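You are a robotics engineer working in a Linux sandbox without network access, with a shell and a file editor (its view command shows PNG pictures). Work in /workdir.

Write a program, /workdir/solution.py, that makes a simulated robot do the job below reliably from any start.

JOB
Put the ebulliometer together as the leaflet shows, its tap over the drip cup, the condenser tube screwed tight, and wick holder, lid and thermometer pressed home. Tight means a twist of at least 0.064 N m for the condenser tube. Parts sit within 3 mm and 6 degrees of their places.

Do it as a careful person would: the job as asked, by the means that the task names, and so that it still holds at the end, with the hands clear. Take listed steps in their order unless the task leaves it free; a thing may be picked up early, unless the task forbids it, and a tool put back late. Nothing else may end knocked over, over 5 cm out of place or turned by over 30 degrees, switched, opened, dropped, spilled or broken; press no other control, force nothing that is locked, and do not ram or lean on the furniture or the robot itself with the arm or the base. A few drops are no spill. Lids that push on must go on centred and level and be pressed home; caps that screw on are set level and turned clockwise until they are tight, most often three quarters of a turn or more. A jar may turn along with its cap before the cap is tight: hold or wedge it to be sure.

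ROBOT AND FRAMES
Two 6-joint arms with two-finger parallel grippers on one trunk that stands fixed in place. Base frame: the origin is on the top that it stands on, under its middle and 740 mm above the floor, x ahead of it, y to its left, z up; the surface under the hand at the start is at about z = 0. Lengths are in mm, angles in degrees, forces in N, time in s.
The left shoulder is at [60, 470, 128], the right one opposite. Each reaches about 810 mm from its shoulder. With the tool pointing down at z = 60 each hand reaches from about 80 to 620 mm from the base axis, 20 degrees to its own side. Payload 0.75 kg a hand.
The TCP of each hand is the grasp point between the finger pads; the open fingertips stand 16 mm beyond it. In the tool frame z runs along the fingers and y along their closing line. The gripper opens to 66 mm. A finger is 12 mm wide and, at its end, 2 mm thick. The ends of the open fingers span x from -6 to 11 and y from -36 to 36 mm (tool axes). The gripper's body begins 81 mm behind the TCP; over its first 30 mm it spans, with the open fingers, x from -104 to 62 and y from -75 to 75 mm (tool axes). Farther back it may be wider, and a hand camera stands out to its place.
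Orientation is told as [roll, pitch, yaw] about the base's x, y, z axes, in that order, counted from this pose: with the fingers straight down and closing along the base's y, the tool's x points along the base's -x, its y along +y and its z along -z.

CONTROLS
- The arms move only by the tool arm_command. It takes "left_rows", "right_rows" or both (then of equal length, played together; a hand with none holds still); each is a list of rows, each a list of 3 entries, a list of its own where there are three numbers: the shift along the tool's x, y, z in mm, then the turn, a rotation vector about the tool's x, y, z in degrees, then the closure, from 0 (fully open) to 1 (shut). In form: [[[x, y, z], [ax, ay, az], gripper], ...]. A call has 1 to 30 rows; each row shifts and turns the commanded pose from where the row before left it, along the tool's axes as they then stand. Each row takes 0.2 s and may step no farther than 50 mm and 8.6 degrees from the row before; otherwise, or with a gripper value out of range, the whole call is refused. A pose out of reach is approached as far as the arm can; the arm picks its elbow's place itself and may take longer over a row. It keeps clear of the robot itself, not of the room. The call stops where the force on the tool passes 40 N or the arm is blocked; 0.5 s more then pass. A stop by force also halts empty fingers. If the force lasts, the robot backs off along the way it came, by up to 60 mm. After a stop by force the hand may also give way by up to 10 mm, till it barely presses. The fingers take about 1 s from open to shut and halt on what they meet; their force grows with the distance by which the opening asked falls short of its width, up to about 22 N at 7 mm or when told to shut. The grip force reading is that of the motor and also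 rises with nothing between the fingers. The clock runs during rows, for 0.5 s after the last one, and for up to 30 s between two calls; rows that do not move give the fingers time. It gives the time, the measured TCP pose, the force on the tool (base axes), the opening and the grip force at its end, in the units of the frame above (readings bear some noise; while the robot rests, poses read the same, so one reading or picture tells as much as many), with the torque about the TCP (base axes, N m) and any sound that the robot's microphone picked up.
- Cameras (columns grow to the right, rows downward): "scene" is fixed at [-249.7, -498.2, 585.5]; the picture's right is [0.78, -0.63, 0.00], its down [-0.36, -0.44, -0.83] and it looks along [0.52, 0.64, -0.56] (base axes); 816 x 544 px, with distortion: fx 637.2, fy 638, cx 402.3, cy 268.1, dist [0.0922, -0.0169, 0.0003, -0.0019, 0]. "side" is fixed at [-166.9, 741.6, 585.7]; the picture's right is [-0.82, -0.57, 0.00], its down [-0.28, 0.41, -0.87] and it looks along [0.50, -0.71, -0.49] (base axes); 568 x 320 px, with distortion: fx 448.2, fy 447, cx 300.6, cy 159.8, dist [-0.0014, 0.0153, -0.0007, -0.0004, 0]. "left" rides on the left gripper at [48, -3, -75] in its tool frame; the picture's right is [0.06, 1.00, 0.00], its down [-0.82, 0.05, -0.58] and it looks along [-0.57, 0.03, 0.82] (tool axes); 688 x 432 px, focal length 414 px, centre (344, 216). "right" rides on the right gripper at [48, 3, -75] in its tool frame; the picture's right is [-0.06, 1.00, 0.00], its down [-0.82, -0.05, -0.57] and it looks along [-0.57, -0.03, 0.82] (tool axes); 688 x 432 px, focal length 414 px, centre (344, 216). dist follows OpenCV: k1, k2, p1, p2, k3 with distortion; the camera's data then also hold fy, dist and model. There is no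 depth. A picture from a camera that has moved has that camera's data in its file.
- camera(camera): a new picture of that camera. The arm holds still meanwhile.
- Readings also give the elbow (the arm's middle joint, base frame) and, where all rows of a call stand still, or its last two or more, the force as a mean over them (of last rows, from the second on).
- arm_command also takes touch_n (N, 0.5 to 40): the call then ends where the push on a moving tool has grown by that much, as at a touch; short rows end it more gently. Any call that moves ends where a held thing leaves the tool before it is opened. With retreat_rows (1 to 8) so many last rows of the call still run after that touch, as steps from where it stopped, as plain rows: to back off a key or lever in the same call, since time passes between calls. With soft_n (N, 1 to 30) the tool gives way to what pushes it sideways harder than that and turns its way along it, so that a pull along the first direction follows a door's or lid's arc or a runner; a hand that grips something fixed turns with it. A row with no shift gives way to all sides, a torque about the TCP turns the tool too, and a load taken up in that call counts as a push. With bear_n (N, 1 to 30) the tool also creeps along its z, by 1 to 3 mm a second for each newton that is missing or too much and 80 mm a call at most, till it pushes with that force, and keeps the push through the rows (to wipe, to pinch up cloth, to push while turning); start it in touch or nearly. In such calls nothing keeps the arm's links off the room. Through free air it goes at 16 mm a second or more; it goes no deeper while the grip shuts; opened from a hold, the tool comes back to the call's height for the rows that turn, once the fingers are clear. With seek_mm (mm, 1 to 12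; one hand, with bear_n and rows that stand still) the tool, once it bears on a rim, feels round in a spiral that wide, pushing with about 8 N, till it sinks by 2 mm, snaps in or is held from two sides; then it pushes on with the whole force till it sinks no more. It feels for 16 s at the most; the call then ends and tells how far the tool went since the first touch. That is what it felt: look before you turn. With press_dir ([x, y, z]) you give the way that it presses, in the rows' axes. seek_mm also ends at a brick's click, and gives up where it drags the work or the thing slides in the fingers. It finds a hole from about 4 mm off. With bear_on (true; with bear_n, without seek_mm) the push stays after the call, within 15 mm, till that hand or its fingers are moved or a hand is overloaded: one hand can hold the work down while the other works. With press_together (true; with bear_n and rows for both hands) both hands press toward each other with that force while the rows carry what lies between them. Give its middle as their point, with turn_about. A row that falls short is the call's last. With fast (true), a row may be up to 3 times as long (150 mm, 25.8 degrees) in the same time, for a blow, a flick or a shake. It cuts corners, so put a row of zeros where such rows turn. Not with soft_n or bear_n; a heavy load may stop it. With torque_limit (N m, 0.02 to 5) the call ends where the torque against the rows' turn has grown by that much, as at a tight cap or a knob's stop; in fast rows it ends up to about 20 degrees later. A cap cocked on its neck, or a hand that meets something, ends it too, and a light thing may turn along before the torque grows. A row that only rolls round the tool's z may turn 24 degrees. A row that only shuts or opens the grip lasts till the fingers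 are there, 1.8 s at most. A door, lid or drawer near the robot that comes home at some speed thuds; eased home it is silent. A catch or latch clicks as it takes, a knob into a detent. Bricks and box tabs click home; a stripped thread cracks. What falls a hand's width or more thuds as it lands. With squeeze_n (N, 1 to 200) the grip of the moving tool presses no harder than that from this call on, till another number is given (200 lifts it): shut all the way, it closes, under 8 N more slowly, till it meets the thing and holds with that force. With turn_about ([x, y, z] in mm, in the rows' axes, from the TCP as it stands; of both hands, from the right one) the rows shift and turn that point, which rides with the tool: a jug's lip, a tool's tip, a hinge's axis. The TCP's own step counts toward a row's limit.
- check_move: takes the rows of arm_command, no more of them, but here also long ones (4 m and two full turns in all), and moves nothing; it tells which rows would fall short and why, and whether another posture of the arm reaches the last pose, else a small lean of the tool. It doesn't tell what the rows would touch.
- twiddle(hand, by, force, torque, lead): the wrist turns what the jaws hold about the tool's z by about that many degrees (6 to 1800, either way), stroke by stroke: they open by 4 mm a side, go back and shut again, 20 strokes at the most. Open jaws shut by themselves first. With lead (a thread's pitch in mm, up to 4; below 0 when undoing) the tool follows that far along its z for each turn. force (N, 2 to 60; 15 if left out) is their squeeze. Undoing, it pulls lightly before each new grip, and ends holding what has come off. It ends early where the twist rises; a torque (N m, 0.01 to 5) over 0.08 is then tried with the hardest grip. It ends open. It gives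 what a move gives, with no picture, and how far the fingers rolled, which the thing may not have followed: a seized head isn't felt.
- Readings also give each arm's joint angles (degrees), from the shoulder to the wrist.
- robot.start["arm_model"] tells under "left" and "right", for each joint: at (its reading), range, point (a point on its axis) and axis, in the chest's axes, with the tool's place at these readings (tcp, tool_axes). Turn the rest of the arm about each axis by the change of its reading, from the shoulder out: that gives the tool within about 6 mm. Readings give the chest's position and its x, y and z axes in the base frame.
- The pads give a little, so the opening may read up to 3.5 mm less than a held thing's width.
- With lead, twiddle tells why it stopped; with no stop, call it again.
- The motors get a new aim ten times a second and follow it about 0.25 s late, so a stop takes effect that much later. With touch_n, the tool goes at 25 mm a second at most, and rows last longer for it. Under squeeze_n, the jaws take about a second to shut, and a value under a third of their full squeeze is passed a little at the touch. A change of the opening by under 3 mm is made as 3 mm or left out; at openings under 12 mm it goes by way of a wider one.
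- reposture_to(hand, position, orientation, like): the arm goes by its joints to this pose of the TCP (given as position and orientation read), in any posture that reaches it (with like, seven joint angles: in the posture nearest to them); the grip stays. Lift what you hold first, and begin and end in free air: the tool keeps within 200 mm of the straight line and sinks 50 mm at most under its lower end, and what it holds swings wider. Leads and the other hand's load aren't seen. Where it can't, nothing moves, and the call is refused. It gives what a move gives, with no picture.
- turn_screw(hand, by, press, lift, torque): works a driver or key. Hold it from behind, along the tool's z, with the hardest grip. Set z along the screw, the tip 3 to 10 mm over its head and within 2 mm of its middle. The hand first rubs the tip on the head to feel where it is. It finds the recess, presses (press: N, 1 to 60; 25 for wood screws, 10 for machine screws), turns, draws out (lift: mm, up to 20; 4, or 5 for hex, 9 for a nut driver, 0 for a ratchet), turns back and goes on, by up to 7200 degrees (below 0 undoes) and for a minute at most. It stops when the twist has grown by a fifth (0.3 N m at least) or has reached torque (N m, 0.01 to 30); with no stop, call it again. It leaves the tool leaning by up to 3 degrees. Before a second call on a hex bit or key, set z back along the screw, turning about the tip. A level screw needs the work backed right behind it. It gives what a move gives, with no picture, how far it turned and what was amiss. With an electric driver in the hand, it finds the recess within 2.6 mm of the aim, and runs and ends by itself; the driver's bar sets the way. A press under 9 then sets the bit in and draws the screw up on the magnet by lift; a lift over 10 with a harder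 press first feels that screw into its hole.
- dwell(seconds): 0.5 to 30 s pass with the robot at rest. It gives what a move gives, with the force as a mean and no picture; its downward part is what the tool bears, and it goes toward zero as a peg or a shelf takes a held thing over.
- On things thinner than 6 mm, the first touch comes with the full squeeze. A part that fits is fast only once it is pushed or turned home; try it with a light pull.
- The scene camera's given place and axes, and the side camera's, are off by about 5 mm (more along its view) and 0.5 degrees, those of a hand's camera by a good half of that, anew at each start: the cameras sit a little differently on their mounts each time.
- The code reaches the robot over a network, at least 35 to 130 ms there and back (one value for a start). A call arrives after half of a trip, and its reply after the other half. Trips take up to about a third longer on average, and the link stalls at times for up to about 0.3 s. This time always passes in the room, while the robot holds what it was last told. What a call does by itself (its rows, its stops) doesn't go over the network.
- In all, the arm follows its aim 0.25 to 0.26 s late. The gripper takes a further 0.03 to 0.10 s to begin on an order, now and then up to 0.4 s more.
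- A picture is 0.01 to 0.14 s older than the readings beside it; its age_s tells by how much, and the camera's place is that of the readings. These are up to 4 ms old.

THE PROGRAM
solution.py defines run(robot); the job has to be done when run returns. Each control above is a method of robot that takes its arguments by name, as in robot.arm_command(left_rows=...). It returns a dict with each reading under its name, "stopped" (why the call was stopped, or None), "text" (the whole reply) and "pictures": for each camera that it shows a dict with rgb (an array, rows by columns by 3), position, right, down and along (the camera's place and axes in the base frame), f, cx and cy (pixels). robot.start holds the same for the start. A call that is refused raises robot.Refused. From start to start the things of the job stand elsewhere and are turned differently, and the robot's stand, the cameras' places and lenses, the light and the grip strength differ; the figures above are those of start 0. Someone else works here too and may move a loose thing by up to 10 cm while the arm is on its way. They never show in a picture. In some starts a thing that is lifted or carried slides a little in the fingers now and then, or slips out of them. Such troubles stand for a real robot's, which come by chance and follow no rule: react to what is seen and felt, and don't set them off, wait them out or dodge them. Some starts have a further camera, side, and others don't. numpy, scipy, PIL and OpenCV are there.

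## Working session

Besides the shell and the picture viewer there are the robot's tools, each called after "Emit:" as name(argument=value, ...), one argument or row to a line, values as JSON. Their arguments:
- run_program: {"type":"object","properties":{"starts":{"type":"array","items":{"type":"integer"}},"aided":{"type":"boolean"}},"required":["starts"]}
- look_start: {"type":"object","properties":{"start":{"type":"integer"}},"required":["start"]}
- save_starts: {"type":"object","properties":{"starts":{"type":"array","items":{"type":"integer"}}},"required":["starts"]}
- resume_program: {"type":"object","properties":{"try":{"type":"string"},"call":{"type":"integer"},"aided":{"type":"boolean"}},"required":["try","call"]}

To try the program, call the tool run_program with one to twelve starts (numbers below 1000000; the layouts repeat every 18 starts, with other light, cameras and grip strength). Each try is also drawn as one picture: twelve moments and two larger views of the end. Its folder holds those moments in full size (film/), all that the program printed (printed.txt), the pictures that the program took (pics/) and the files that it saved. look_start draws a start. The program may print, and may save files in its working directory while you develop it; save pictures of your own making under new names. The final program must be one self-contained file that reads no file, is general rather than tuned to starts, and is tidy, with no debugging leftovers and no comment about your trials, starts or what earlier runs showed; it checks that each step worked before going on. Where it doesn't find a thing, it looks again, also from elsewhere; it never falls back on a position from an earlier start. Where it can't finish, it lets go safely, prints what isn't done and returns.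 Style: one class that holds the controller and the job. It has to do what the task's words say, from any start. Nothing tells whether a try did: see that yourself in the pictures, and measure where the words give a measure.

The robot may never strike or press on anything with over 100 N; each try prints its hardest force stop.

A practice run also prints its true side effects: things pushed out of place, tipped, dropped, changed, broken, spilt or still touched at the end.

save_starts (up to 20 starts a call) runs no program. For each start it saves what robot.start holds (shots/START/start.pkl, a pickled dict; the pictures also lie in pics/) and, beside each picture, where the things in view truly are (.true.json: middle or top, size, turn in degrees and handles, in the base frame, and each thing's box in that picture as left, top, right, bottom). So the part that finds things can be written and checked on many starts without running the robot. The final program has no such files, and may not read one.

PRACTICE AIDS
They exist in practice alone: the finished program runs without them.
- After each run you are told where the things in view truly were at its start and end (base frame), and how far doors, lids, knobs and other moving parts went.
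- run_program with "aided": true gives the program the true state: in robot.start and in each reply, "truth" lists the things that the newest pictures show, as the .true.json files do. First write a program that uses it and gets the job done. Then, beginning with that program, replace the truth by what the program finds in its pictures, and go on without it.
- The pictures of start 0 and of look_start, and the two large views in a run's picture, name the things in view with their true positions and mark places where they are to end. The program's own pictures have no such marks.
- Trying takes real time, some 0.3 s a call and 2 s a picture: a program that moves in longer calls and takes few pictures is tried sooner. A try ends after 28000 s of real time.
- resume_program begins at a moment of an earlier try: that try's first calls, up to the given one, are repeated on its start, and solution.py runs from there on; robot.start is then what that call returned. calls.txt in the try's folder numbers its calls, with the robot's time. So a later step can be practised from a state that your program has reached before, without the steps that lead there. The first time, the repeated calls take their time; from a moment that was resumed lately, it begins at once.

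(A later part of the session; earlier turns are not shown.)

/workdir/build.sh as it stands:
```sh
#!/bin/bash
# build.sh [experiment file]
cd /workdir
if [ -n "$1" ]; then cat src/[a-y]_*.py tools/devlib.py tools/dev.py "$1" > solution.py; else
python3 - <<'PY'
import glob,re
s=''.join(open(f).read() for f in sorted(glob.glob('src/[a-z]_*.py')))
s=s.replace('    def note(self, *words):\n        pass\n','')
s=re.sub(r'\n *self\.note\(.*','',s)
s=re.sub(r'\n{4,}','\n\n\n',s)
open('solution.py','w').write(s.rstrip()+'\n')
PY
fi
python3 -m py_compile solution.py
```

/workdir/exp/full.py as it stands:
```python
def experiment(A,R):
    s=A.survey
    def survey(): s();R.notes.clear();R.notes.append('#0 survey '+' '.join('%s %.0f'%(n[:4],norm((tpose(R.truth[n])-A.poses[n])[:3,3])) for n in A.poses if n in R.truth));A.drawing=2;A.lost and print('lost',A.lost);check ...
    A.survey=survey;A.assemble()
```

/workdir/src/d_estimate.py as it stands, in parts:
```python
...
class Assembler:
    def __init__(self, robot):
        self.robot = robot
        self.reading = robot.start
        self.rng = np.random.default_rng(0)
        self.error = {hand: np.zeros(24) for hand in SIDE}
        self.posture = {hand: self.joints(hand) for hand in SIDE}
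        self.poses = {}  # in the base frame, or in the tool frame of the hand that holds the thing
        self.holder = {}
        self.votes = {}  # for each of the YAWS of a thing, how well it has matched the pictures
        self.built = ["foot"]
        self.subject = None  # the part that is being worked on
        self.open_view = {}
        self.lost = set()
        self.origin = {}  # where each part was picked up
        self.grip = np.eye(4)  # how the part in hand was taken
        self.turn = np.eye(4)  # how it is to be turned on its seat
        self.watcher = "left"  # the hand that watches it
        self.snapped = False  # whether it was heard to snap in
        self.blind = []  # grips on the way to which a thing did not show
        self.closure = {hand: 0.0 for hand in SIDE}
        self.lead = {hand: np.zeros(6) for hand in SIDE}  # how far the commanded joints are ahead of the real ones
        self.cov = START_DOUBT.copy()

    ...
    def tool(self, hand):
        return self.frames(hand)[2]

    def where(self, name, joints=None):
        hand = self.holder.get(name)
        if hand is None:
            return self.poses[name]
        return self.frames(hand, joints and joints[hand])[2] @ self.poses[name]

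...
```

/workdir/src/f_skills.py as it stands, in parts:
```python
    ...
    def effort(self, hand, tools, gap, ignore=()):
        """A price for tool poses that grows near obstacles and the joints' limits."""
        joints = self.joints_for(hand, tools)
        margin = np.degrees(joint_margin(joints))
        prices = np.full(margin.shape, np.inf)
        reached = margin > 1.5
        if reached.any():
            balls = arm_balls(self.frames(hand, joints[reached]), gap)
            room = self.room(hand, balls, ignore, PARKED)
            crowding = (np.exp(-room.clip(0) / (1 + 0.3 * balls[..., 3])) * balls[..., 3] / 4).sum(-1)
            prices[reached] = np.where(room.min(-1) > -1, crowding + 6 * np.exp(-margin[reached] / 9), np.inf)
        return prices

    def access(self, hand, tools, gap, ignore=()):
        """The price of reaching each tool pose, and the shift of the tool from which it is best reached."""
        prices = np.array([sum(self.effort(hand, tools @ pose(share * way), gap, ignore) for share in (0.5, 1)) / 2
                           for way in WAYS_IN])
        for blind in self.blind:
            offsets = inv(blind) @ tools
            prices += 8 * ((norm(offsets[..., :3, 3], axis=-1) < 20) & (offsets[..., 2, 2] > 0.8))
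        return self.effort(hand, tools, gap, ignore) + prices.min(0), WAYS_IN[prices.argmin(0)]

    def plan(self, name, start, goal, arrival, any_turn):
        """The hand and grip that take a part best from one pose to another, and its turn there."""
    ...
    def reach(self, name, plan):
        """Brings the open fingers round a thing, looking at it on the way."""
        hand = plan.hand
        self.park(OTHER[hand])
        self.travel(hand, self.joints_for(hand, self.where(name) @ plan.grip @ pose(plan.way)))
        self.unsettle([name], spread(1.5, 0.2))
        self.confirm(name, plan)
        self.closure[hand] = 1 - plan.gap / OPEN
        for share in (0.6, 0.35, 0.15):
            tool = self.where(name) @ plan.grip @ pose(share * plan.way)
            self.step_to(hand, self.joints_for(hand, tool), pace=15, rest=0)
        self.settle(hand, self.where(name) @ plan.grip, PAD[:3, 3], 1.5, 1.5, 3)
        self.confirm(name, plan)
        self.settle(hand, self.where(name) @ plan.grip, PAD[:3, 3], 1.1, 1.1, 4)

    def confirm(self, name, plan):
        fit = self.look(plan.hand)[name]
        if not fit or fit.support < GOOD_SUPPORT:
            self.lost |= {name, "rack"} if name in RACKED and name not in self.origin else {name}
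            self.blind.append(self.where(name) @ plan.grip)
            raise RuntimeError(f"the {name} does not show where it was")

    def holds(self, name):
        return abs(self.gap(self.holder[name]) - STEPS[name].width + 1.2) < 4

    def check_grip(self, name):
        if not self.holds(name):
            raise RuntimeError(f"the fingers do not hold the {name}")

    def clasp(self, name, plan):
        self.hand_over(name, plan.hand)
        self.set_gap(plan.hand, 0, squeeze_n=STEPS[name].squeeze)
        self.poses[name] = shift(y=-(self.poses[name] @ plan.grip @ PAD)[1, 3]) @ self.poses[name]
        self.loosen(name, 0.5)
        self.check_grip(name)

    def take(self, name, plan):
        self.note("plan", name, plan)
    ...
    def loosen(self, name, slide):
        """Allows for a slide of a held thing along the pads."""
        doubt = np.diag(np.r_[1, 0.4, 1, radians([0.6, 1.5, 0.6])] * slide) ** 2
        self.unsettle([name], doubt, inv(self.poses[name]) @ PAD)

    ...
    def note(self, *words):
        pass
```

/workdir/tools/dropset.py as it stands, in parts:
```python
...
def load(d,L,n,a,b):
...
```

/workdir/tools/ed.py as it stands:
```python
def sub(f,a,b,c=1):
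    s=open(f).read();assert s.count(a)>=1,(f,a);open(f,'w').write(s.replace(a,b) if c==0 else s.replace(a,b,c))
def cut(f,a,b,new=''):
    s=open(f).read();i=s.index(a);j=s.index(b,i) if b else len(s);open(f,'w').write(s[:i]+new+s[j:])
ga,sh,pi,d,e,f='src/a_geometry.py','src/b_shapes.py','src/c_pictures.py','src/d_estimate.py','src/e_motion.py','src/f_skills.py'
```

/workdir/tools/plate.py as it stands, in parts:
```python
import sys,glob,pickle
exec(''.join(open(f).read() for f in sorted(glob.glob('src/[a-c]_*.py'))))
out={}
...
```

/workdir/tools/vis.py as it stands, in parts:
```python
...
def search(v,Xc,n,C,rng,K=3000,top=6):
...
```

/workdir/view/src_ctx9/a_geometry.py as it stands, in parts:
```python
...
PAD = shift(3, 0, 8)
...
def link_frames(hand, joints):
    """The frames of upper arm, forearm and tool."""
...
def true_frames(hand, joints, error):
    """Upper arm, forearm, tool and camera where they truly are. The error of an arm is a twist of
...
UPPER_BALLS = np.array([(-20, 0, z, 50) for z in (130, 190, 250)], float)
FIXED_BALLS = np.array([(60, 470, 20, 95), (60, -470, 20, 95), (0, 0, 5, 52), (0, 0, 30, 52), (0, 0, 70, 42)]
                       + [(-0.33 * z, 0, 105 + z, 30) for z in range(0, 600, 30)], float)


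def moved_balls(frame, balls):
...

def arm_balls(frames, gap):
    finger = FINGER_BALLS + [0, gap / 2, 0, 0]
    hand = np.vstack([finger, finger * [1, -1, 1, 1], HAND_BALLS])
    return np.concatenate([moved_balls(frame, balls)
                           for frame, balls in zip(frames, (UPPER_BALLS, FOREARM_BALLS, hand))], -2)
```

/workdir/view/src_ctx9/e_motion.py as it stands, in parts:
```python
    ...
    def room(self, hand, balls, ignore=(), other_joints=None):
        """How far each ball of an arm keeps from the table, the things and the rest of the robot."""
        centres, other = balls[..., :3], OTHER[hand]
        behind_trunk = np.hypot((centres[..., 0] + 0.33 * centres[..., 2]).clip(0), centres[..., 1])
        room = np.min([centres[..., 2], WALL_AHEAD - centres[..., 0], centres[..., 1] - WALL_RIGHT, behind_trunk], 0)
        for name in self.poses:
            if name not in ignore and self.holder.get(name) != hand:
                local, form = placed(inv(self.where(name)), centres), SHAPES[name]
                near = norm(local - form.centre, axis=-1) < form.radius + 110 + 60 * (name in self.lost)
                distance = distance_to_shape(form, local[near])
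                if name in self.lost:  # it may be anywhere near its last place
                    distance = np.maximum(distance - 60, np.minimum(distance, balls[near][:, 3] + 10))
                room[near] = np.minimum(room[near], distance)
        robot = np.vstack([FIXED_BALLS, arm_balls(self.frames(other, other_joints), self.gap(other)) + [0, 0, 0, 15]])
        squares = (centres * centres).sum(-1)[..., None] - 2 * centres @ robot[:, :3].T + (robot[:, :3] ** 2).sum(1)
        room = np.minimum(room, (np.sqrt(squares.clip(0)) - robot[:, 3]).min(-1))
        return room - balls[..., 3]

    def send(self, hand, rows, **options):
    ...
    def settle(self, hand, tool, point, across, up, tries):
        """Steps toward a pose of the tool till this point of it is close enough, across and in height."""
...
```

Emit:
run_program(
  starts=[326],
  aided=true,
)

```text
start 326: the program ran to its end; ended at 71 s after 905 calls; force stops 0; side effects: none; picture: runs/041_start326/film.png
truly, at the start (base frame, mm): ebulliometer foot middle [268.0, 20.0, 13.0], turned 107.0 degrees; spirit lamp middle [69.0, 301.0, 17.0], turned 177.0 degrees; slotted chimney middle [422.0, 172.0, 38.0], turned -158.0 degrees; copper boiler middle [287.0, 284.0, 47.0], turned 26.0 degrees; cooling jacket middle [360.0, -239.0, 31.0], turned 179.0 degrees; drip cup middle [54.0, 71.0, 19.0], turned -73.0 degrees; wick holder middle [269.0, -177.0, 38.0], turned -80.0 degrees; condenser tube middle [280.0, -241.0, 74.0], turned -80.0 degrees; jacket lid middle [59.0, -190.0, 7.0], turned -15.0 degrees; thermometer middle [292.0, -305.0, 105.0], turned -80.0 degrees; thermometer holder middle [280.0, -241.0, 17.0], turned -80.0 degrees; ebulliometer leaflet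 middle [584.0, -80.0, 133.0], turned -91.0 degrees
truly, at the end (base frame, mm): ebulliometer foot middle [268.0, 20.0, 13.0], turned 107.0 degrees; spirit lamp middle [69.0, 301.0, 17.0], turned 177.0 degrees; slotted chimney middle [422.0, 172.0, 38.0], turned -158.0 degrees; copper boiler middle [287.0, 284.0, 47.0], turned 26.0 degrees; cooling jacket middle [360.0, -239.0, 31.0], turned 179.0 degrees; drip cup middle [54.0, 71.0, 19.0], turned -73.0 degrees; wick holder middle [269.0, -177.0, 38.0], turned -80.0 degrees; condenser tube middle [280.0, -241.0, 74.0], turned -80.0 degrees; jacket lid middle [59.0, -190.0, 7.0], turned -15.0 degrees; thermometer middle [292.0, -305.0, 105.0], turned -80.0 degrees; thermometer holder middle [280.0, -241.0, 17.0], turned -80.0 degrees
every row is in reach
every row is in reach
every row is in reach
every row is in reach
left hand would fall short: row 9 (row 9: the arm would meet the robot's body; short by 6.0 mm and 0.0 degrees; another posture of the arm reaches the last pose)
every row is in reach
every row is in reach
every row is in reach
every row is in reach
left hand would fall short: row 9 (row 9: the arm would meet the robot's body; short by 56.0 mm and 0.0 degrees; no clear posture reaches the last pose from here; it does with the tool turned by [15.0, 0.0, 0.0] degrees about the base axes)
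left hand would fall short: row 8, 9 (row 8: the arm would meet the robot's body; short by 10.0 mm and 1.0 degrees; no clear posture reaches the last pose from here)
every row is in reach
```

```bash
cd /workdir && cat > tools/probe.py <<'E'
import sys,glob,pickle,re,collections
exec(''.join(open(f).read() for f in sorted(glob.glob('src/[a-c]_*.py'))))
D=pickle.load(open('runs/041_start326/probe.pkl','rb'))
print(collections.Counter(re.sub(r'[-\d.]+','#',t)[:90] for _,_,t in D).most_common(12))
Q=np.array([d[0] for d in D]);G=np.array([d[1] for d in D])
bad=np.array([bool(re.search(r'short: row [\d, ]*9 ',t)) for _,_,t in D])
T=link_frames('left',Q)[2];base=T[:,1,3]>230
B=np.array([arm_balls(true_frames('left',q,np.zeros(24)),g) for q,g in zip(Q,G)])
def old(B):
    c=B[...,:3];bt=np.hypot((c[...,0]+0.33*c[...,2]).clip(0),c[...,1])
    return np.minimum((norm(c[...,None,:]-FIXED_BALLS[:,:3],axis=-1)-FIXED_BALLS[:,3]).min(-1),bt)-B[...,3]
r=old(B).min(1)
for nm,m in(('base',base),('trunk',~base)):
    print(nm,m.sum(),bad[m].sum())
    for lo in range(-10,80,5):
        k=m&(r>=lo)&(r<lo+5);print('  ',lo,k.sum(),bad[k].sum())
pickle.dump((Q,G,bad,T,base,B,r,[d[2] for d in D]),open('view/probe.pkl','wb'))
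E
python3 tools/probe.py
```

```text
[('every row is in reach', 510), ("left hand would fall short: row # (row #: the arm would meet the robot's body; short by # ", 320), ("left hand would fall short: row #, # (row #: the arm would meet the robot's body; short by", 64), ("left hand would fall short: row #, #, # (row #: the arm would meet the robot's body; short", 6)]
base 600 339
   -10 21 21
   -5 43 43
   0 33 33
   5 32 32
   10 43 42
   15 52 49
   20 38 33
   25 52 37
   30 36 25
   35 36 15
   40 50 8
   45 39 1
   50 30 0
   55 30 0
   60 25 0
   65 23 0
   70 12 0
   75 3 0
trunk 300 51
   -10 27 15
   -5 27 19
   0 25 11
   5 22 2
   10 24 2
   15 23 0
   20 25 1
   25 22 1
   30 15 0
   35 30 0
   40 15 0
   45 10 0
   50 7 0
   55 8 0
   60 6 0
   65 5 0
   70 6 0
   75 2 0
```

```bash
cd /workdir && cat > tools/probe2.py <<'E'
import sys,glob,pickle,re,collections
from scipy.optimize import minimize
exec(''.join(open(f).read() for f in sorted(glob.glob('src/[a-c]_*.py'))))
np.set_printoptions(precision=0,suppress=True,linewidth=200)
Q,G,bad,T,base,B,r,txt=pickle.load(open('view/probe.pkl','rb'))
B=B[:,len(UPPER_BALLS):]
def room(B,F): return (norm(B[...,None,:3]-F[:,:3],axis=-1)-F[:,3]-B[...,None,3]).min((1,2))
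def fit(m,mk,p0):
    def loss(p):
        r=room(B[m],mk(p));return np.logaddexp(0,np.where(bad[m],r,-r)/3).sum()
    res=minimize(loss,p0,method='Powell');r=room(B[m],mk(res.x))
    print(res.x,'loss %.0f'%res.fun,'bad passing',np.sort(r[bad[m]&(r>0)]),'good barred',np.sort(r[~bad[m]&(r<0)]));return res.x
fit(base,lambda p:np.array([(p[0],470,p[1],p[2])]),[50,20,130])
fit(base,lambda p:np.array([(p[0],470,p[1],p[2]),(p[3],470,p[4],p[5])]),[60,20,130,-70,10,90])
fit(base,lambda p:np.array([(p[0],470,p[1],p[2]),(p[3],470,p[4],p[5]),(60,470,p[6],p[7])]),[60,0,130,-70,10,90,130,70])
m=~base;print(np.c_[T[m&bad&(r>3)][:,:3,3],r[m&bad&(r>3)],G[m&bad&(r>3)]]);print([t[:110] for t,k in zip(txt,m&bad&(r>3)) if k])
fit(m,lambda p:np.vstack([[(0,0,p[0],p[1]),(0,0,p[2],p[3])],FIXED_BALLS[5:]+[0,0,0,p[4]]]),[15,56,70,42,0])
E
python3 tools/probe2.py; cat tools/layouts.py | head -30; cat tools/moves2.py | head -30
```

```text
[ 61.  29. 125.] loss 151 bad passing [ 0.  0.  0.  1.  2.  2.  2.  2.  2.  2.  3.  3.  3.  4.  4.  4.  4.  5.  5.  5.  6.  6.  6.  8.  9.  9. 10. 10. 12.] good barred [-25. -19. -18. -15. -13. -12. -11. -10.  -9.  -7.  -7.  -6.  -6.  -5.  -5.  -5.  -5.  -4.  -4.  -4.  -3.  -3.  -3.  -3.  -2.  -2.  -2.  -1.]
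[  62.   29.  125. -112.   58.   89.] loss 148 bad passing [ 0.  0.  0.  1.  1.  1.  1.  1.  2.  2.  2.  2.  3.  3.  3.  4.  4.  4.  4.  4.  5.  6.  6.  6.  8.  9. 10. 10. 10. 12.] good barred [-25. -19. -18. -15. -13. -11. -11. -10. -10.  -7.  -6.  -6.  -6.  -6.  -5.  -5.  -5.  -4.  -4.  -4.  -3.  -3.  -2.  -2.  -2.  -1.  -1.  -1.]
[  62.   29.  124.  -14.   58.   82. -613.   70.] loss 148 bad passing [ 0.  0.  0.  1.  1.  1.  1.  1.  2.  2.  2.  2.  3.  3.  3.  4.  4.  4.  4.  4.  5.  6.  6.  6.  8. 10. 10. 10. 10. 12.] good barred [-25. -19. -18. -15. -13. -11. -11. -10. -10.  -7.  -6.  -6.  -6.  -6.  -5.  -5.  -5.  -4.  -4.  -3.  -3.  -3.  -2.  -2.  -2.  -1.  -1.  -1.]
[[  86.  -12.   36.    6.   29.]
 [ -53.  107.   34.   21.   66.]
 [  88.  -66.   39.    4.   40.]
 [  28.   72.   49.    3.   29.]
 [  27.   80.   46.    5.   40.]
 [   5.   88.   44.   13.   29.]
 [ -79.  114.   27.   27.   40.]
 [   8. -106.   12.   13.   29.]]
["left hand would fall short: row 9 (row 9: the arm would meet the robot's body; short by 28.0 mm and 0.0 degree", "left hand would fall short: row 7, 8, 9 (row 7: the arm would meet the robot's body; short by 37.0 mm and 9.0 ", "left hand would fall short: row 9 (row 9: the arm would meet the robot's body; short by 4.0 mm and 0.0 degrees", "left hand would fall short: row 9 (row 9: the arm would meet the robot's body; short by 16.0 mm and 0.0 degree", "left hand would fall short: row 9 (row 9: the arm would meet the robot's body; short by 20.0 mm and 0.0 degree", "left hand would fall short: row 9 (row 9: the arm would meet the robot's body; short by 17.0 mm and 0.0 degree", "left hand would fall short: row 7, 8, 9 (row 7: the arm would meet the robot's body; short by 36.0 mm and 19.0", "left hand would fall short: row 9 (row 9: the arm would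 meet the robot's body; short by 9.0 mm and 0.0 degrees"]
[ 18.  63. -70.  42.  -4.] loss 69 bad passing [ 1.  1.  1.  2.  2.  3.  4.  5.  5.  5.  6.  8.  8. 16. 31.] good barred [-4. -4. -3. -3. -3. -3. -3. -2. -2. -2. -1. -1. -1. -1. -1.]
import json,pickle,glob,numpy as np,cv2
for s in range(18):
    T={}
    for f in glob.glob(f'shots/{s}/pics/*.true.json'):
        for t in json.load(open(f))['things']: T[t['name']]=t
    st=pickle.load(open(f'shots/{s}/start.pkl','rb'))
    print('START',s,list(st['pictures']),st['left_position'],st['right_position'],st['chest position'],st['arm_model']['left']['point'][1])
    for c,p in st['pictures'].items():
        print('   cam',c,p['position'],p['along'],p['rgb'].shape,p['f'])
    for n,t in T.items(): print('     %-22s'%n,t['centre'],t['size'],t['yaw'],t['tilt'],t['foot_top_z'])
ims=[]
for s in range(18):
    im=cv2.imread(f'shots/{s}/pics/000_scene.png'); im=cv2.resize(im,(816,544)); cv2.putText(im,str(s),(10,30),0,1,(0,0,255),2); ims.append(im)
for k in range(3):
    g=ims[6*k:6*k+6]
    cv2.imwrite(f'view/scenes{k}.png',np.vstack([np.hstack(g[2*i:2*i+2]) for i in range(3)]))
import sys,pickle,glob,re
exec(open('tools/core.py').read())
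for d in sorted(sum((glob.glob('runs/%03d_*'%int(a)) for a in sys.argv[1:]),[])):
    N=open(d+'/notes.txt').read().split('\n');L=pickle.load(open(d+'/log.pkl','rb'));T={};seen={}
    plan={}
    for l in N:
        m=re.match(r'#(\d+) \d+s plan (\w+)',l)
        if m: plan.setdefault(m[2],int(m[1]))
    for i,(k,x,r) in enumerate(L):
        for t in r.get('truth') or []:
            n=TN.get(t['name'])
            if not n: continue
            if n in T and n not in T.get('done',()) and norm(np.subtract(t['centre'],T[n]['centre']))>8 and abs(t['centre'][2]-T[n]['centre'][2])<1.5 and (n not in plan or i<plan[n]+22):
                print(d[5:],n,'moved %.0f'%norm(np.subtract(t['centre'],T[n]['centre'])),'turn %.0f'%(t['yaw']-T[n]['yaw']),'between',seen[n],i,'planned at',plan.get(n))
            T[n]=t;seen[n]=i
```

```bash
cd /workdir && cat > /tmp/e.py <<'E'
exec(open('tools/ed.py').read())
sub(ga,'''for z in range(0, 600, 30)], float)
''','''for z in range(0, 600, 30)], float)
KEEP_OUT = np.array([(60, 470, 29, 127), (60, -470, 29, 127), (0, 0, 18, 63)], float)  # the robot holds a hand off these
''')
sub(ga,'''def arm_balls(frames, gap):''','''def distance_to_balls(balls, points):
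    squares = (points * points).sum(-1)[..., None] - 2 * points @ balls[:, :3].T + (balls[:, :3] ** 2).sum(1)
    return (np.sqrt(squares.clip(0)) - balls[:, 3]).min(-1)


def arm_balls(frames, gap):''')
sub(e,'''        squares = (centres * centres).sum(-1)[..., None] - 2 * centres @ robot[:, :3].T + (robot[:, :3] ** 2).sum(1)
        room = np.minimum(room, (np.sqrt(squares.clip(0)) - robot[:, 3]).min(-1))
        return room - balls[..., 3]
''','''        return np.minimum(room, distance_to_balls(robot, centres)) - balls[..., 3]
''')
sub(f,'''            prices[reached] = np.where(room''','''            outside = (distance_to_balls(KEEP_OUT, balls[..., :3]) - balls[..., 3])[:, len(UPPER_BALLS):].min(-1)
            crowding += 8 * np.exp(-outside / 6)
            prices[reached] = np.where(room''')
sub(f,'''        for blind in self.blind:
            offsets = inv(blind) @ tools
''','''        for failed in self.failed:
            offsets = inv(failed) @ tools
''')
sub(d,'''        self.blind = []  # grips on the way to which a thing did not show
''','''        self.failed = []  # grips that have come to nothing
''')
sub(f,'''        self.settle(hand, self.where(name) @ plan.grip, PAD[:3, 3], 1.1, 1.1, 4)

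''','''        self.settle(hand, self.where(name) @ plan.grip, PAD[:3, 3], 1.1, 1.1, 4)
        self.note("reached", "", ((self.tool(hand) - self.where(name) @ plan.grip) @ PAD)[:3, 3])
        if norm(((self.tool(hand) - self.where(name) @ plan.grip) @ PAD)[:3, 3]) > 5:
            self.reject(name, plan, f"the {hand} hand does not get to the {name}")

    def reject(self, name, plan, reason):
        """Gives up a grip, so that the next attempt prefers another one."""
        self.failed.append(self.where(name) @ plan.grip)
        raise RuntimeError(reason)

''')
sub(f,'''            self.blind.append(self.where(name) @ plan.grip)
            raise RuntimeError(f"the {name} does not show where it was")
''','''            self.reject(name, plan, f"the {name} does not show where it was")
''')
sub(f,'''        self.loosen(name, 0.5)
        self.check_grip(name)
''','''        self.loosen(name, 0.5)
        if not self.holds(name):
            self.reject(name, plan, f"the fingers have missed the {name}")
''')
E
python3 /tmp/e.py; grep -n "blind" src/* exp/* tools/dev*.py; ./build.sh exp/full.py; awk 'length>120' src/*
```

```text
exp/faults.py:6:    unseen={rng.choice(['lamp','cup','chimney','boiler','tube','jacket'])};broken={rng.choice(['wick','lid','thermometer'])};blind={rng.choice(list(STEPS))};turn=rng.choice([-8,8])
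exp/faults.py:7:    print('forced: unseen',*unseen,'broken',*broken,'blind',*blind,'turn',turn)
exp/faults.py:17:        if name in blind:
exp/faults.py:18:            blind.clear();A.lost.add(name);A.blind.append(A.where(name)@plan.grip);raise RuntimeError('forced blind')
KEEP_OUT = np.array([(60, 470, 29, 127), (60, -470, 29, 127), (0, 0, 18, 63)], float)  # the robot holds a hand off these
```

Emit:
run_program(
  starts=[326,339,325,330],
  aided=true,
)

```text
start 326: the program ran to its end; ended at 1634 s after 1084 calls; force stops 0; side effects: none; picture: runs/042_start326/film.png
truly, at the start (base frame, mm): ebulliometer foot middle [268.0, 20.0, 13.0], turned 107.0 degrees; spirit lamp middle [69.0, 301.0, 17.0], turned 177.0 degrees; slotted chimney middle [422.0, 172.0, 38.0], turned -158.0 degrees; copper boiler middle [287.0, 284.0, 47.0], turned 26.0 degrees; cooling jacket middle [360.0, -239.0, 31.0], turned 179.0 degrees; drip cup middle [54.0, 71.0, 19.0], turned -73.0 degrees; wick holder middle [269.0, -177.0, 38.0], turned -80.0 degrees; condenser tube middle [280.0, -241.0, 74.0], turned -80.0 degrees; jacket lid middle [59.0, -190.0, 7.0], turned -15.0 degrees; thermometer middle [292.0, -305.0, 105.0], turned -80.0 degrees; thermometer holder middle [280.0, -241.0, 17.0], turned -80.0 degrees; ebulliometer leaflet middle [584.0, -80.0, 133.0], turned -91.0 degrees
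truly, at the end (base frame, mm): ebulliometer foot middle [268.0, 20.0, 13.0], turned 107.0 degrees; spirit lamp middle [250.0, 15.0, 32.0], turned 176.0 degrees; slotted chimney middle [250.0, 12.0, 53.0], turned 108.0 degrees; copper boiler middle [266.0, 18.0, 119.0], turned 106.0 degrees; cooling jacket middle [254.0, 0.0, 204.0], turned -62.0 degrees; drip cup middle [307.0, 31.0, 34.0], turned -47.0 degrees; condenser tube middle [254.0, 0.0, 199.0], turned 62.0 degrees; jacket lid middle [254.0, 0.0, 234.0], turned -135.0 degrees; thermometer middle [245.0, 31.0, 236.0], turned 49.0 degrees; thermometer holder middle [280.0, -243.0, 17.0], turned -80.0 degrees
Trying again: the boiler does not stand centred with its tap over the cup.
Trying again: the boiler does not stand centred with its tap over the cup.
Trying again: the boiler does not stand centred with its tap over the cup.
Trying again: the boiler does not stand centred with its tap over the cup.
Trying again: the boiler does not stand centred with its tap over the cup.
Not done: setting the tap over the cup.

start 339: the program ran to its end; ended at 940 s after 610 calls; force stops 0; side effects: none; picture: runs/042_start339/film.png
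truly, at the start (base frame, mm): ebulliometer foot middle [358.0, -147.0, 13.0], turned 0.0 degrees; spirit lamp middle [157.0, 59.0, 17.0], turned -128.0 degrees; slotted chimney middle [228.0, 247.0, 38.0], turned -159.0 degrees; copper boiler middle [436.0, 9.0, 47.0], turned -153.0 degrees; cooling jacket middle [233.0, -517.0, 31.0], turned 46.0 degrees; drip cup middle [375.0, 132.0, 19.0], turned 62.0 degrees; wick holder middle [451.0, -293.0, 38.0], turned -104.0 degrees; condenser tube middle [435.0, -356.0, 74.0], turned -104.0 degrees; jacket lid middle [166.0, -289.0, 7.0], turned 10.0 degrees; thermometer middle [419.0, -419.0, 105.0], turned -104.0 degrees; thermometer holder middle [435.0, -356.0, 17.0], turned -104.0 degrees
truly, at the end (base frame, mm): ebulliometer foot middle [358.0, -147.0, 13.0], turned 0.0 degrees; spirit lamp middle [358.0, -126.0, 32.0], turned -97.0 degrees; slotted chimney middle [359.0, -127.0, 53.0], turned 1.0 degrees; copper boiler middle [358.0, -144.0, 119.0], turned -1.0 degrees; cooling jacket middle [345.0, -126.0, 204.0], turned -159.0 degrees; drip cup middle [359.0, -189.0, 34.0], turned 20.0 degrees; wick holder middle [358.0, -126.0, 53.0], turned -75.0 degrees; condenser tube middle [345.0, -127.0, 199.0], turned 50.0 degrees; jacket lid middle [345.0, -126.0, 234.0], turned -119.0 degrees; thermometer middle [377.0, -127.0, 236.0], turned 46.0 degrees; thermometer holder middle [433.0, -357.0, 17.0], turned -104.0 degrees
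The ebulliometer is assembled.

start 325: the program ran to its end; ended at 960 s after 605 calls; force stops 0; side effects: none; picture: runs/042_start325/film.png
truly, at the start (base frame, mm): ebulliometer foot middle [266.0, -19.0, 13.0], turned -29.0 degrees; spirit lamp middle [238.0, 314.0, 17.0], turned -177.0 degrees; slotted chimney middle [199.0, 225.0, 38.0], turned 56.0 degrees; copper boiler middle [352.0, 179.0, 47.0], turned -91.0 degrees; cooling jacket middle [101.0, -90.0, 31.0], turned -5.0 degrees; drip cup middle [443.0, 99.0, 19.0], turned -134.0 degrees; wick holder middle [377.0, -225.0, 38.0], turned -85.0 degrees; condenser tube middle [383.0, -289.0, 74.0], turned -85.0 degrees; jacket lid middle [426.0, -133.0, 7.0], turned -74.0 degrees; thermometer middle [389.0, -354.0, 105.0], turned -85.0 degrees; thermometer holder middle [383.0, -289.0, 17.0], turned -85.0 degrees; ebulliometer leaflet middle [598.0, 13.0, 133.0], turned -94.0 degrees
truly, at the end (base frame, mm): ebulliometer foot middle [266.0, -19.0, 13.0], turned -29.0 degrees; spirit lamp middle [276.0, -3.0, 32.0], turned -96.0 degrees; slotted chimney middle [276.0, -1.0, 53.0], turned -31.0 degrees; copper boiler middle [268.0, -15.0, 119.0], turned -29.0 degrees; cooling jacket middle [265.0, 5.0, 204.0], turned -33.0 degrees; drip cup middle [247.0, -57.0, 34.0], turned -162.0 degrees; wick holder middle [276.0, -3.0, 53.0], turned -29.0 degrees; condenser tube middle [265.0, 6.0, 199.0], turned 76.0 degrees; jacket lid middle [265.0, 5.0, 234.0], turned -97.0 degrees; thermometer middle [293.0, -9.0, 236.0], turned 1.0 degrees; thermometer holder middle [381.0, -290.0, 17.0], turned -84.0 degrees
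Trying again: the fingers do not hold the chimney.
The ebulliometer is assembled.

start 330: the program ran to its end; ended at 1103 s after 639 calls; force stops 0; side effects: none; picture: runs/042_start330/film.png
truly, at the start (base frame, mm): ebulliometer foot middle [295.0, 37.0, 13.0], turned -137.0 degrees; spirit lamp middle [423.0, 199.0, 17.0], turned 101.0 degrees; slotted chimney middle [246.0, 241.0, 38.0], turned -15.0 degrees; copper boiler middle [255.0, 372.0, 47.0], turned 102.0 degrees; cooling jacket middle [81.0, -23.0, 31.0], turned -88.0 degrees; drip cup middle [136.0, 275.0, 19.0], turned -112.0 degrees; wick holder middle [280.0, -117.0, 38.0], turned -104.0 degrees; condenser tube middle [264.0, -180.0, 74.0], turned -104.0 degrees; jacket lid middle [461.0, -220.0, 7.0], turned 84.0 degrees; thermometer middle [248.0, -243.0, 105.0], turned -104.0 degrees; thermometer holder middle [264.0, -180.0, 17.0], turned -104.0 degrees; ebulliometer leaflet middle [619.0, 125.0, 133.0], turned -82.0 degrees
truly, at the end (base frame, mm): ebulliometer foot middle [295.0, 37.0, 13.0], turned -137.0 degrees; spirit lamp middle [310.0, 23.0, 32.0], turned -9.0 degrees; slotted chimney middle [308.0, 22.0, 53.0], turned -137.0 degrees; copper boiler middle [296.0, 35.0, 119.0], turned -137.0 degrees; cooling jacket middle [318.0, 32.0, 204.0], turned -159.0 degrees; drip cup middle [267.0, 68.0, 34.0], turned -159.0 degrees; wick holder middle [310.0, 23.0, 53.0], turned 44.0 degrees; condenser tube middle [317.0, 32.0, 199.0], turned -47.0 degrees; jacket lid middle [318.0, 32.0, 234.0], turned 83.0 degrees; thermometer middle [294.0, 11.0, 236.0], turned 165.0 degrees
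Trying again: the cup does not show in its seat.
Trying again: the left arm was stopped: stopped in row 2 (left hand): the held thing left the tool; the commanded pose is now the measured one.
The ebulliometer is assembled.
```

```bash
cd /workdir && grep -E " tap | back |screwed" runs/042_start326/notes.txt | sed -E 's/ w\[.*sd [0-9.]+//; s/ F\[.*//' | head -70; for s in 339 325 330; do echo $s; grep -E " tap |screwed" runs/042_start$s/notes.txt | sed -E 's/ w\[.*sd [0-9.]+//; s/ F\[.*//'; done; grep -h reached runs/042_*/notes.txt | cut -d' ' -f4- | tr '\n' ' '; cat tools/final.py
```

```text
#380 705s back boiler T[ 2.   0.1 -0.1] tilt 1 yaw -7 [2.05, -0.78, -14.89]
#382 708s back boiler T[ 0.2 -0.4 -0.1] tilt 0 yaw 2 [-2.05, 2.14, 4.72]
#384 710s back boiler T[ 0.6 -1.2 -0.1] tilt 0 yaw 4 [-2.19, 2.0, 7.28]
#386 713s back boiler T[ 0.8 -0.3 -0.1] tilt 0 yaw 2 [-0.91, -0.97, 0.84]
#388 716s back boiler T[-0.2 -0.3 -0.1] tilt 0 yaw 2 [-0.58, -0.78, 0.34]
#395 724s screwed chimney T[1.1 0.8 0. ] tilt 0 yaw -2 [-0.05, -1.38, -0.28]
#558 951s tap boiler T[ 0.7  1.  -0.1] tilt 0 yaw 2 [1.06, -1.92, -0.63, -14.67]
#571 967s back boiler T[ 0.7  0.  -0.1] tilt 0 yaw 2 [0.67, -1.55, -0.56]
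#573 971s back boiler T[ 0.5 -0.9 -0.1] tilt 0 yaw 6 [-0.6, 0.33, 6.93]
#575 974s back boiler T[ 0.5 -0.9 -0.1] tilt 0 yaw 6 [-0.57, 0.16, 6.98]
#577 977s back boiler T[ 1.7  0.  -0.1] tilt 0 yaw 1 [-2.25, -0.41, 0.07]
#579 980s back boiler T[ 1.7  1.  -0.1] tilt 0 yaw 1 [-1.58, -0.35, 0.19]
#581 982s back boiler T[ 0.7  1.  -0.1] tilt 0 yaw 1 [-0.84, -0.18, 0.3]
#595 999s tap boiler T[ 0.7  1.  -0.1] tilt 0 yaw 1 [-0.34, -0.51, 0.01, -15.28]
#608 1013s back boiler T[ 0.7  0.  -0.1] tilt 0 yaw 1 [-1.03, 0.12, -0.25]
#610 1016s back boiler T[-0.5  0.1 -0.1] tilt 0 yaw 5 [-1.13, 1.34, 7.68]
#612 1019s back boiler T[ 0.5 -0.9 -0.1] tilt 0 yaw 5 [-1.43, 1.03, 6.91]
#614 1021s back boiler T[ 1.7  1.  -0.1] tilt 0 yaw -1 [-0.74, -0.54, -0.3]
#628 1038s tap boiler T[ 1.7  1.  -0.1] tilt 0 yaw -1 [-0.41, -0.97, -0.4, -12.72]
#641 1056s back boiler T[ 0.7 -1.  -0.1] tilt 0 yaw -1 [-1.47, -0.12, -0.28]
#643 1059s back boiler T[-0.6  0.4 -0.1] tilt 0 yaw 4 [-0.67, 1.01, 6.24]
#645 1062s back boiler T[-0.5  0.1 -0.1] tilt 0 yaw 5 [-0.79, 0.84, 7.56]
#647 1065s back boiler T[-0.3  0.  -0.1] tilt 0 yaw -0 [-1.11, -0.27, 0.33]
#651 1068s TROUBLE  the boiler does not stand centred with its tap over the cup
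#661 1083s tap boiler T[-0.3  0.  -0.1] tilt 0 yaw -0 [-0.85, -0.09, -0.17, -13.87]
#674 1098s back boiler T[-0.3  0.  -0.1] tilt 0 yaw -0 [-1.3, -0.11, -0.47]
#676 1101s back boiler T[ 0.5  0.1 -0.1] tilt 0 yaw 5 [-1.17, 0.77, 7.49]
#678 1104s back boiler T[ 0.5  0.1 -0.1] tilt 0 yaw 5 [-1.19, 0.6, 7.36]
#680 1107s back boiler T[-0.3  1.  -0.1] tilt 0 yaw -2 [-0.09, 1.14, 0.07]
#696 1127s tap boiler T[-0.3  0.  -0.1] tilt 0 yaw -2 [-0.18, 0.65, -0.31, -15.5]
#709 1142s back boiler T[-0.3  0.3 -0.1] tilt 0 yaw -2 [-1.24, 1.47, -0.65]
#711 1145s back boiler T[ 0.5  0.1 -0.1] tilt 0 yaw 5 [-1.27, 0.8, 6.72]
#713 1148s back boiler T[ 0.5  0.1 -0.1] tilt 0 yaw 5 [-1.54, 0.92, 6.67]
#715 1151s back boiler T[ 0.7  1.  -0.1] tilt 0 yaw -2 [-0.93, -0.11, 0.81]
#729 1167s tap boiler T[ 0.7  2.  -0.1] tilt 0 yaw -2 [-0.76, -0.16, 0.36, -13.86]
#744 1183s back boiler T[ 0.7  1.  -0.1] tilt 0 yaw -2 [-1.11, 0.14, 0.1]
#746 1187s back boiler T[ 0.5  1.1 -0.1] tilt 0 yaw 3 [0.79, -0.32, 7.34]
#748 1189s back boiler T[ 0.5  1.1 -0.1] tilt 0 yaw 3 [0.73, -0.3, 7.7]
#750 1192s back boiler T[ 0.7 -1.  -0.1] tilt 0 yaw -0 [-2.11, -0.65, -0.6]
#752 1195s back boiler T[ 0.7 -1.  -0.1] tilt 0 yaw -0 [-1.55, -0.43, -0.55]
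#754 1197s back boiler T[-0.3  0.  -0.1] tilt 0 yaw -0 [-0.84, 0.11, -0.09]
#758 1201s TROUBLE  the boiler does not stand centred with its tap over the cup
#768 1214s tap boiler T[-1.3  1.  -0.1] tilt 0 yaw -0 [-0.39, 0.32, -0.31, -14.88]
#781 1229s back boiler T[-1.3 -1.  -0.1] tilt 0 yaw -0 [-1.41, 1.24, -0.32]
#783 1233s back boiler T[ 0.5  0.1 -0.1] tilt 0 yaw 5 [-1.64, 0.8, 7.27]
#785 1236s back boiler T[ 0.5  0.1 -0.1] tilt 0 yaw 5 [-1.69, 0.8, 6.89]
#787 1239s back boiler T[ 1.7  1.  -0.1] tilt 0 yaw -2 [-1.31, -0.55, 0.36]
#789 1242s back boiler T[ 0.7  1.  -0.1] tilt 0 yaw -2 [-0.93, -0.16, -0.34]
#803 1259s tap boiler T[ 1.7  1.  -0.1] tilt 0 yaw -2 [-1.03, -0.78, -0.8, -25.21]
#816 1274s back boiler T[ 0.7  0.3 -0.1] tilt 0 yaw -3 [-1.56, 0.0, -0.55]
#818 1277s back boiler T[-0.6  0.4 -0.1] tilt 0 yaw 4 [-0.75, 1.12, 6.8]
#820 1280s back boiler T[-0.5  0.1 -0.1] tilt 0 yaw 4 [-0.89, 1.16, 7.21]
#822 1283s back boiler T[-0.3  0.  -0.1] tilt 0 yaw -2 [-1.55, 0.95, -0.02]
#824 1285s back boiler T[-0.3  1.  -0.1] tilt 0 yaw -2 [-0.59, 0.98, -0.17]
#836 1300s tap boiler T[-0.3  1.  -0.1] tilt 0 yaw -2 [-0.94, 0.29, 0.17, -31.25]
#850 1319s back boiler T[-0.3  0.  -0.1] tilt 0 yaw -2 [-1.95, 1.2, -0.54]
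#852 1322s back boiler T[-0.5  0.1 -0.1] tilt 0 yaw 4 [-1.9, 1.22, 6.8]
#854 1325s back boiler T[-0.5  0.1 -0.1] tilt 0 yaw 4 [-1.98, 1.31, 7.2]
#856 1328s back boiler T[-0.3  0.  -0.1] tilt 0 yaw 1 [-0.77, 0.05, 0.34]
#860 1332s TROUBLE  the boiler does not stand centred with its tap over the cup
#870 1346s tap boiler T[-0.3  0.  -0.1] tilt 0 yaw 1 [-0.78, 0.11, 0.71, -34.88]
#883 1362s back boiler T[-0.3 -1.  -0.1] tilt 0 yaw 1 [-1.23, 0.77, 0.32]
#885 1366s back boiler T[-0.5 -0.9 -0.1] tilt 0 yaw 3 [-2.2, 1.86, 6.82]
#887 1369s back boiler T[-0.5 -0.9 -0.1] tilt 0 yaw 3 [-2.48, 2.18, 6.59]
#889 1372s back boiler T[-0.3  0.  -0.1] tilt 0 yaw -2 [-0.89, 2.53, -0.19]
#891 1375s back boiler T[-0.3  0.  -0.1] tilt 0 yaw -2 [-0.73, 2.38, -0.46]
#893 1378s back boiler T[-0.3  0.  -0.1] tilt 0 yaw -2 [-0.56, 2.25, -0.23]
#895 1381s back boiler T[-0.3  0.  -0.1] tilt 0 yaw -2 [-0.64, 2.26, -0.23]
#897 1384s back boiler T[ 0.8  0.7 -0.1] tilt 0 yaw -1 [0.54, -0.29, 0.25]
#909 1403s tap boiler T[ 0.1  0.5 -0.1] tilt 0 yaw -7 [1.89, 0.56, -12.09, -37.06]
339
#400 738s screwed chimney T[1. 1. 0.] tilt 0 yaw 1 [0.46, 0.98, 1.24]
#570 963s tap boiler T[ 0.7 -0.  -0.1] tilt 0 yaw -0 [0.92, 0.99, 1.47, -3.57]
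#609 1017s tap boiler T[-0.7 -0.  -0.1] tilt 0 yaw -2 [-0.59, 0.6, -0.84, -2.63]
325
#428 824s screwed chimney T[0.3 0.5 0. ] tilt 0 yaw -2 [0.1, 0.91, -0.43]
#603 1068s tap boiler T[ 0.2  0.9 -0.1] tilt 0 yaw 2 [-0.27, 1.14, -0.39, -1.13]
330
#452 978s screwed chimney T[-0.6  0.6  0. ] tilt 0 yaw 1 [1.79, -0.88, 0.77]
#612 1185s tap boiler T[-1.4  0.6 -0.1] tilt 0 yaw 0 [1.06, -1.51, 0.33, -0.82]
#638 1219s tap boiler T[-0.4  0.6 -0.1] tilt 0 yaw 0 [0.35, -0.85, 0.12, 0.96]
 [0.9 0.1 0.9]  [-0.3 -0.6  0.3]  [ 0.1 -1.1 -0.8]  [ 0.5 -0.  -0.4]  [ 0.7 -0.2 -1. ]  [-0.4  0.9 -0.4]  [-0.   0.3  0.9]  [-0.7  0.   0.6]  [-0.6 -0.3 -0.5]  [0.6 0.7 0.1]  [-0.4  0.4 -0.5]  [ 0.3 -1.5  2.5]  [0.2 0.  0.5]  [-0.2  0.8 -0.1]  [-0.9  1.  -0.5]  [-0.  -0.   0.3]  [ 0.5  0.1 -0.2]  [ 0.  -0.8  0.4]  [-0.5 -0.6 -0.5]  [-0.4 -0.1 -0.3]  [-0.3  0.4 -0.3]  [-0.5  0.4 -0.3]  [-0.6 -0.2 -0.8]  [-0.2 -0.6 -0. ]  [-0.1  0.9  0.2]  [ 0.  -0.8  0.3]  [-0.1 -0.4 -0.5]  [-0.  -0.5 -0.6]  [-0.5 -0.7  0.1]  [ 0.3  0.2 -0.3]  [ 0.1 -0.4 -0. ]  [ 0.1 -1.1  2.6]  [-0.5  0.7  0. ]  [ 0.  -0.3  1.1]  [ 0.4 -0.3 -0. ]  [-0.4 -0.6  0.5]  [-0.4  0.7  0.9]  [-0.4  0.1 -0.2]  [ 0.2 -0.3 -0. ]  [ 0.3 -0.4 -0.7]  [ 0.3 -0.2  0.2]  [ 0.2 -0.7 -0.5]  [0.3 0.9 0.1]  [0.2 0.4 0.5]  [ 0.1  0.8 -0.1]  [ 0.4 -0.9 -0.3]  [ 0.6 -0.8 -0.6]  [-0.2 -0.1  0.4]  [0.1 0.  1.4]  [ 0.8 -0.2  0.3]  [ 0.5  0.4 -0.6]  [-0.5  0.1  0. ]  [-1.9 -0.5 -2.5]  [ 0.9 -0.4  0. ]  [ 0.4  0.7 -0.4]  [ 0.2 -0.3 -0.6]  [-0.4 -0.  -0.2]  [ 0.3  0.6 -0.8]  [-0.8  0.5 -0.8] # final.py run... : last true pose of each part against its seat on its base / against the foot
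import sys,pickle,glob
exec(open('tools/core.py').read())
for d in sorted(sum((glob.glob('runs/%03d_*'%int(a)) for a in sys.argv[1:]),[]),key=lambda s:(s[:9],int(s.split('start')[1]))):
    L=pickle.load(open(d+'/log.pkl','rb'));T={};T0={}
    for k,x,r in L:
        for t in r.get('truth') or []:
            if t['name'] in TN: T[TN[t['name']]]=t;T0.setdefault(TN[t['name']],t)
    N={'foot':tpose(T['foot'])};out=[]
    for n,s in STEPS.items():
        N[n]=N[s.base]@s.seat;a=(tpose(T[n])-tpose(T[s.base])@s.seat)[:3,3];b=(tpose(T[n])-N[n])[:3,3]
        out.append('%s %.1f/%.1f'%(n[:2],norm(a),norm(b))+(' t%d'%T[n]['tilt'] if T[n]['tilt']>1 else '')+('' if SHAPES[n].round else ' y%d'%((T[n]['yaw']-T['foot']['yaw']+180)%360-180)))
    print(d[5:].replace('start',''),' '.join(out),'rack %.0f'%norm(np.subtract(T['rack']['centre'],T0['rack']['centre'])))
```

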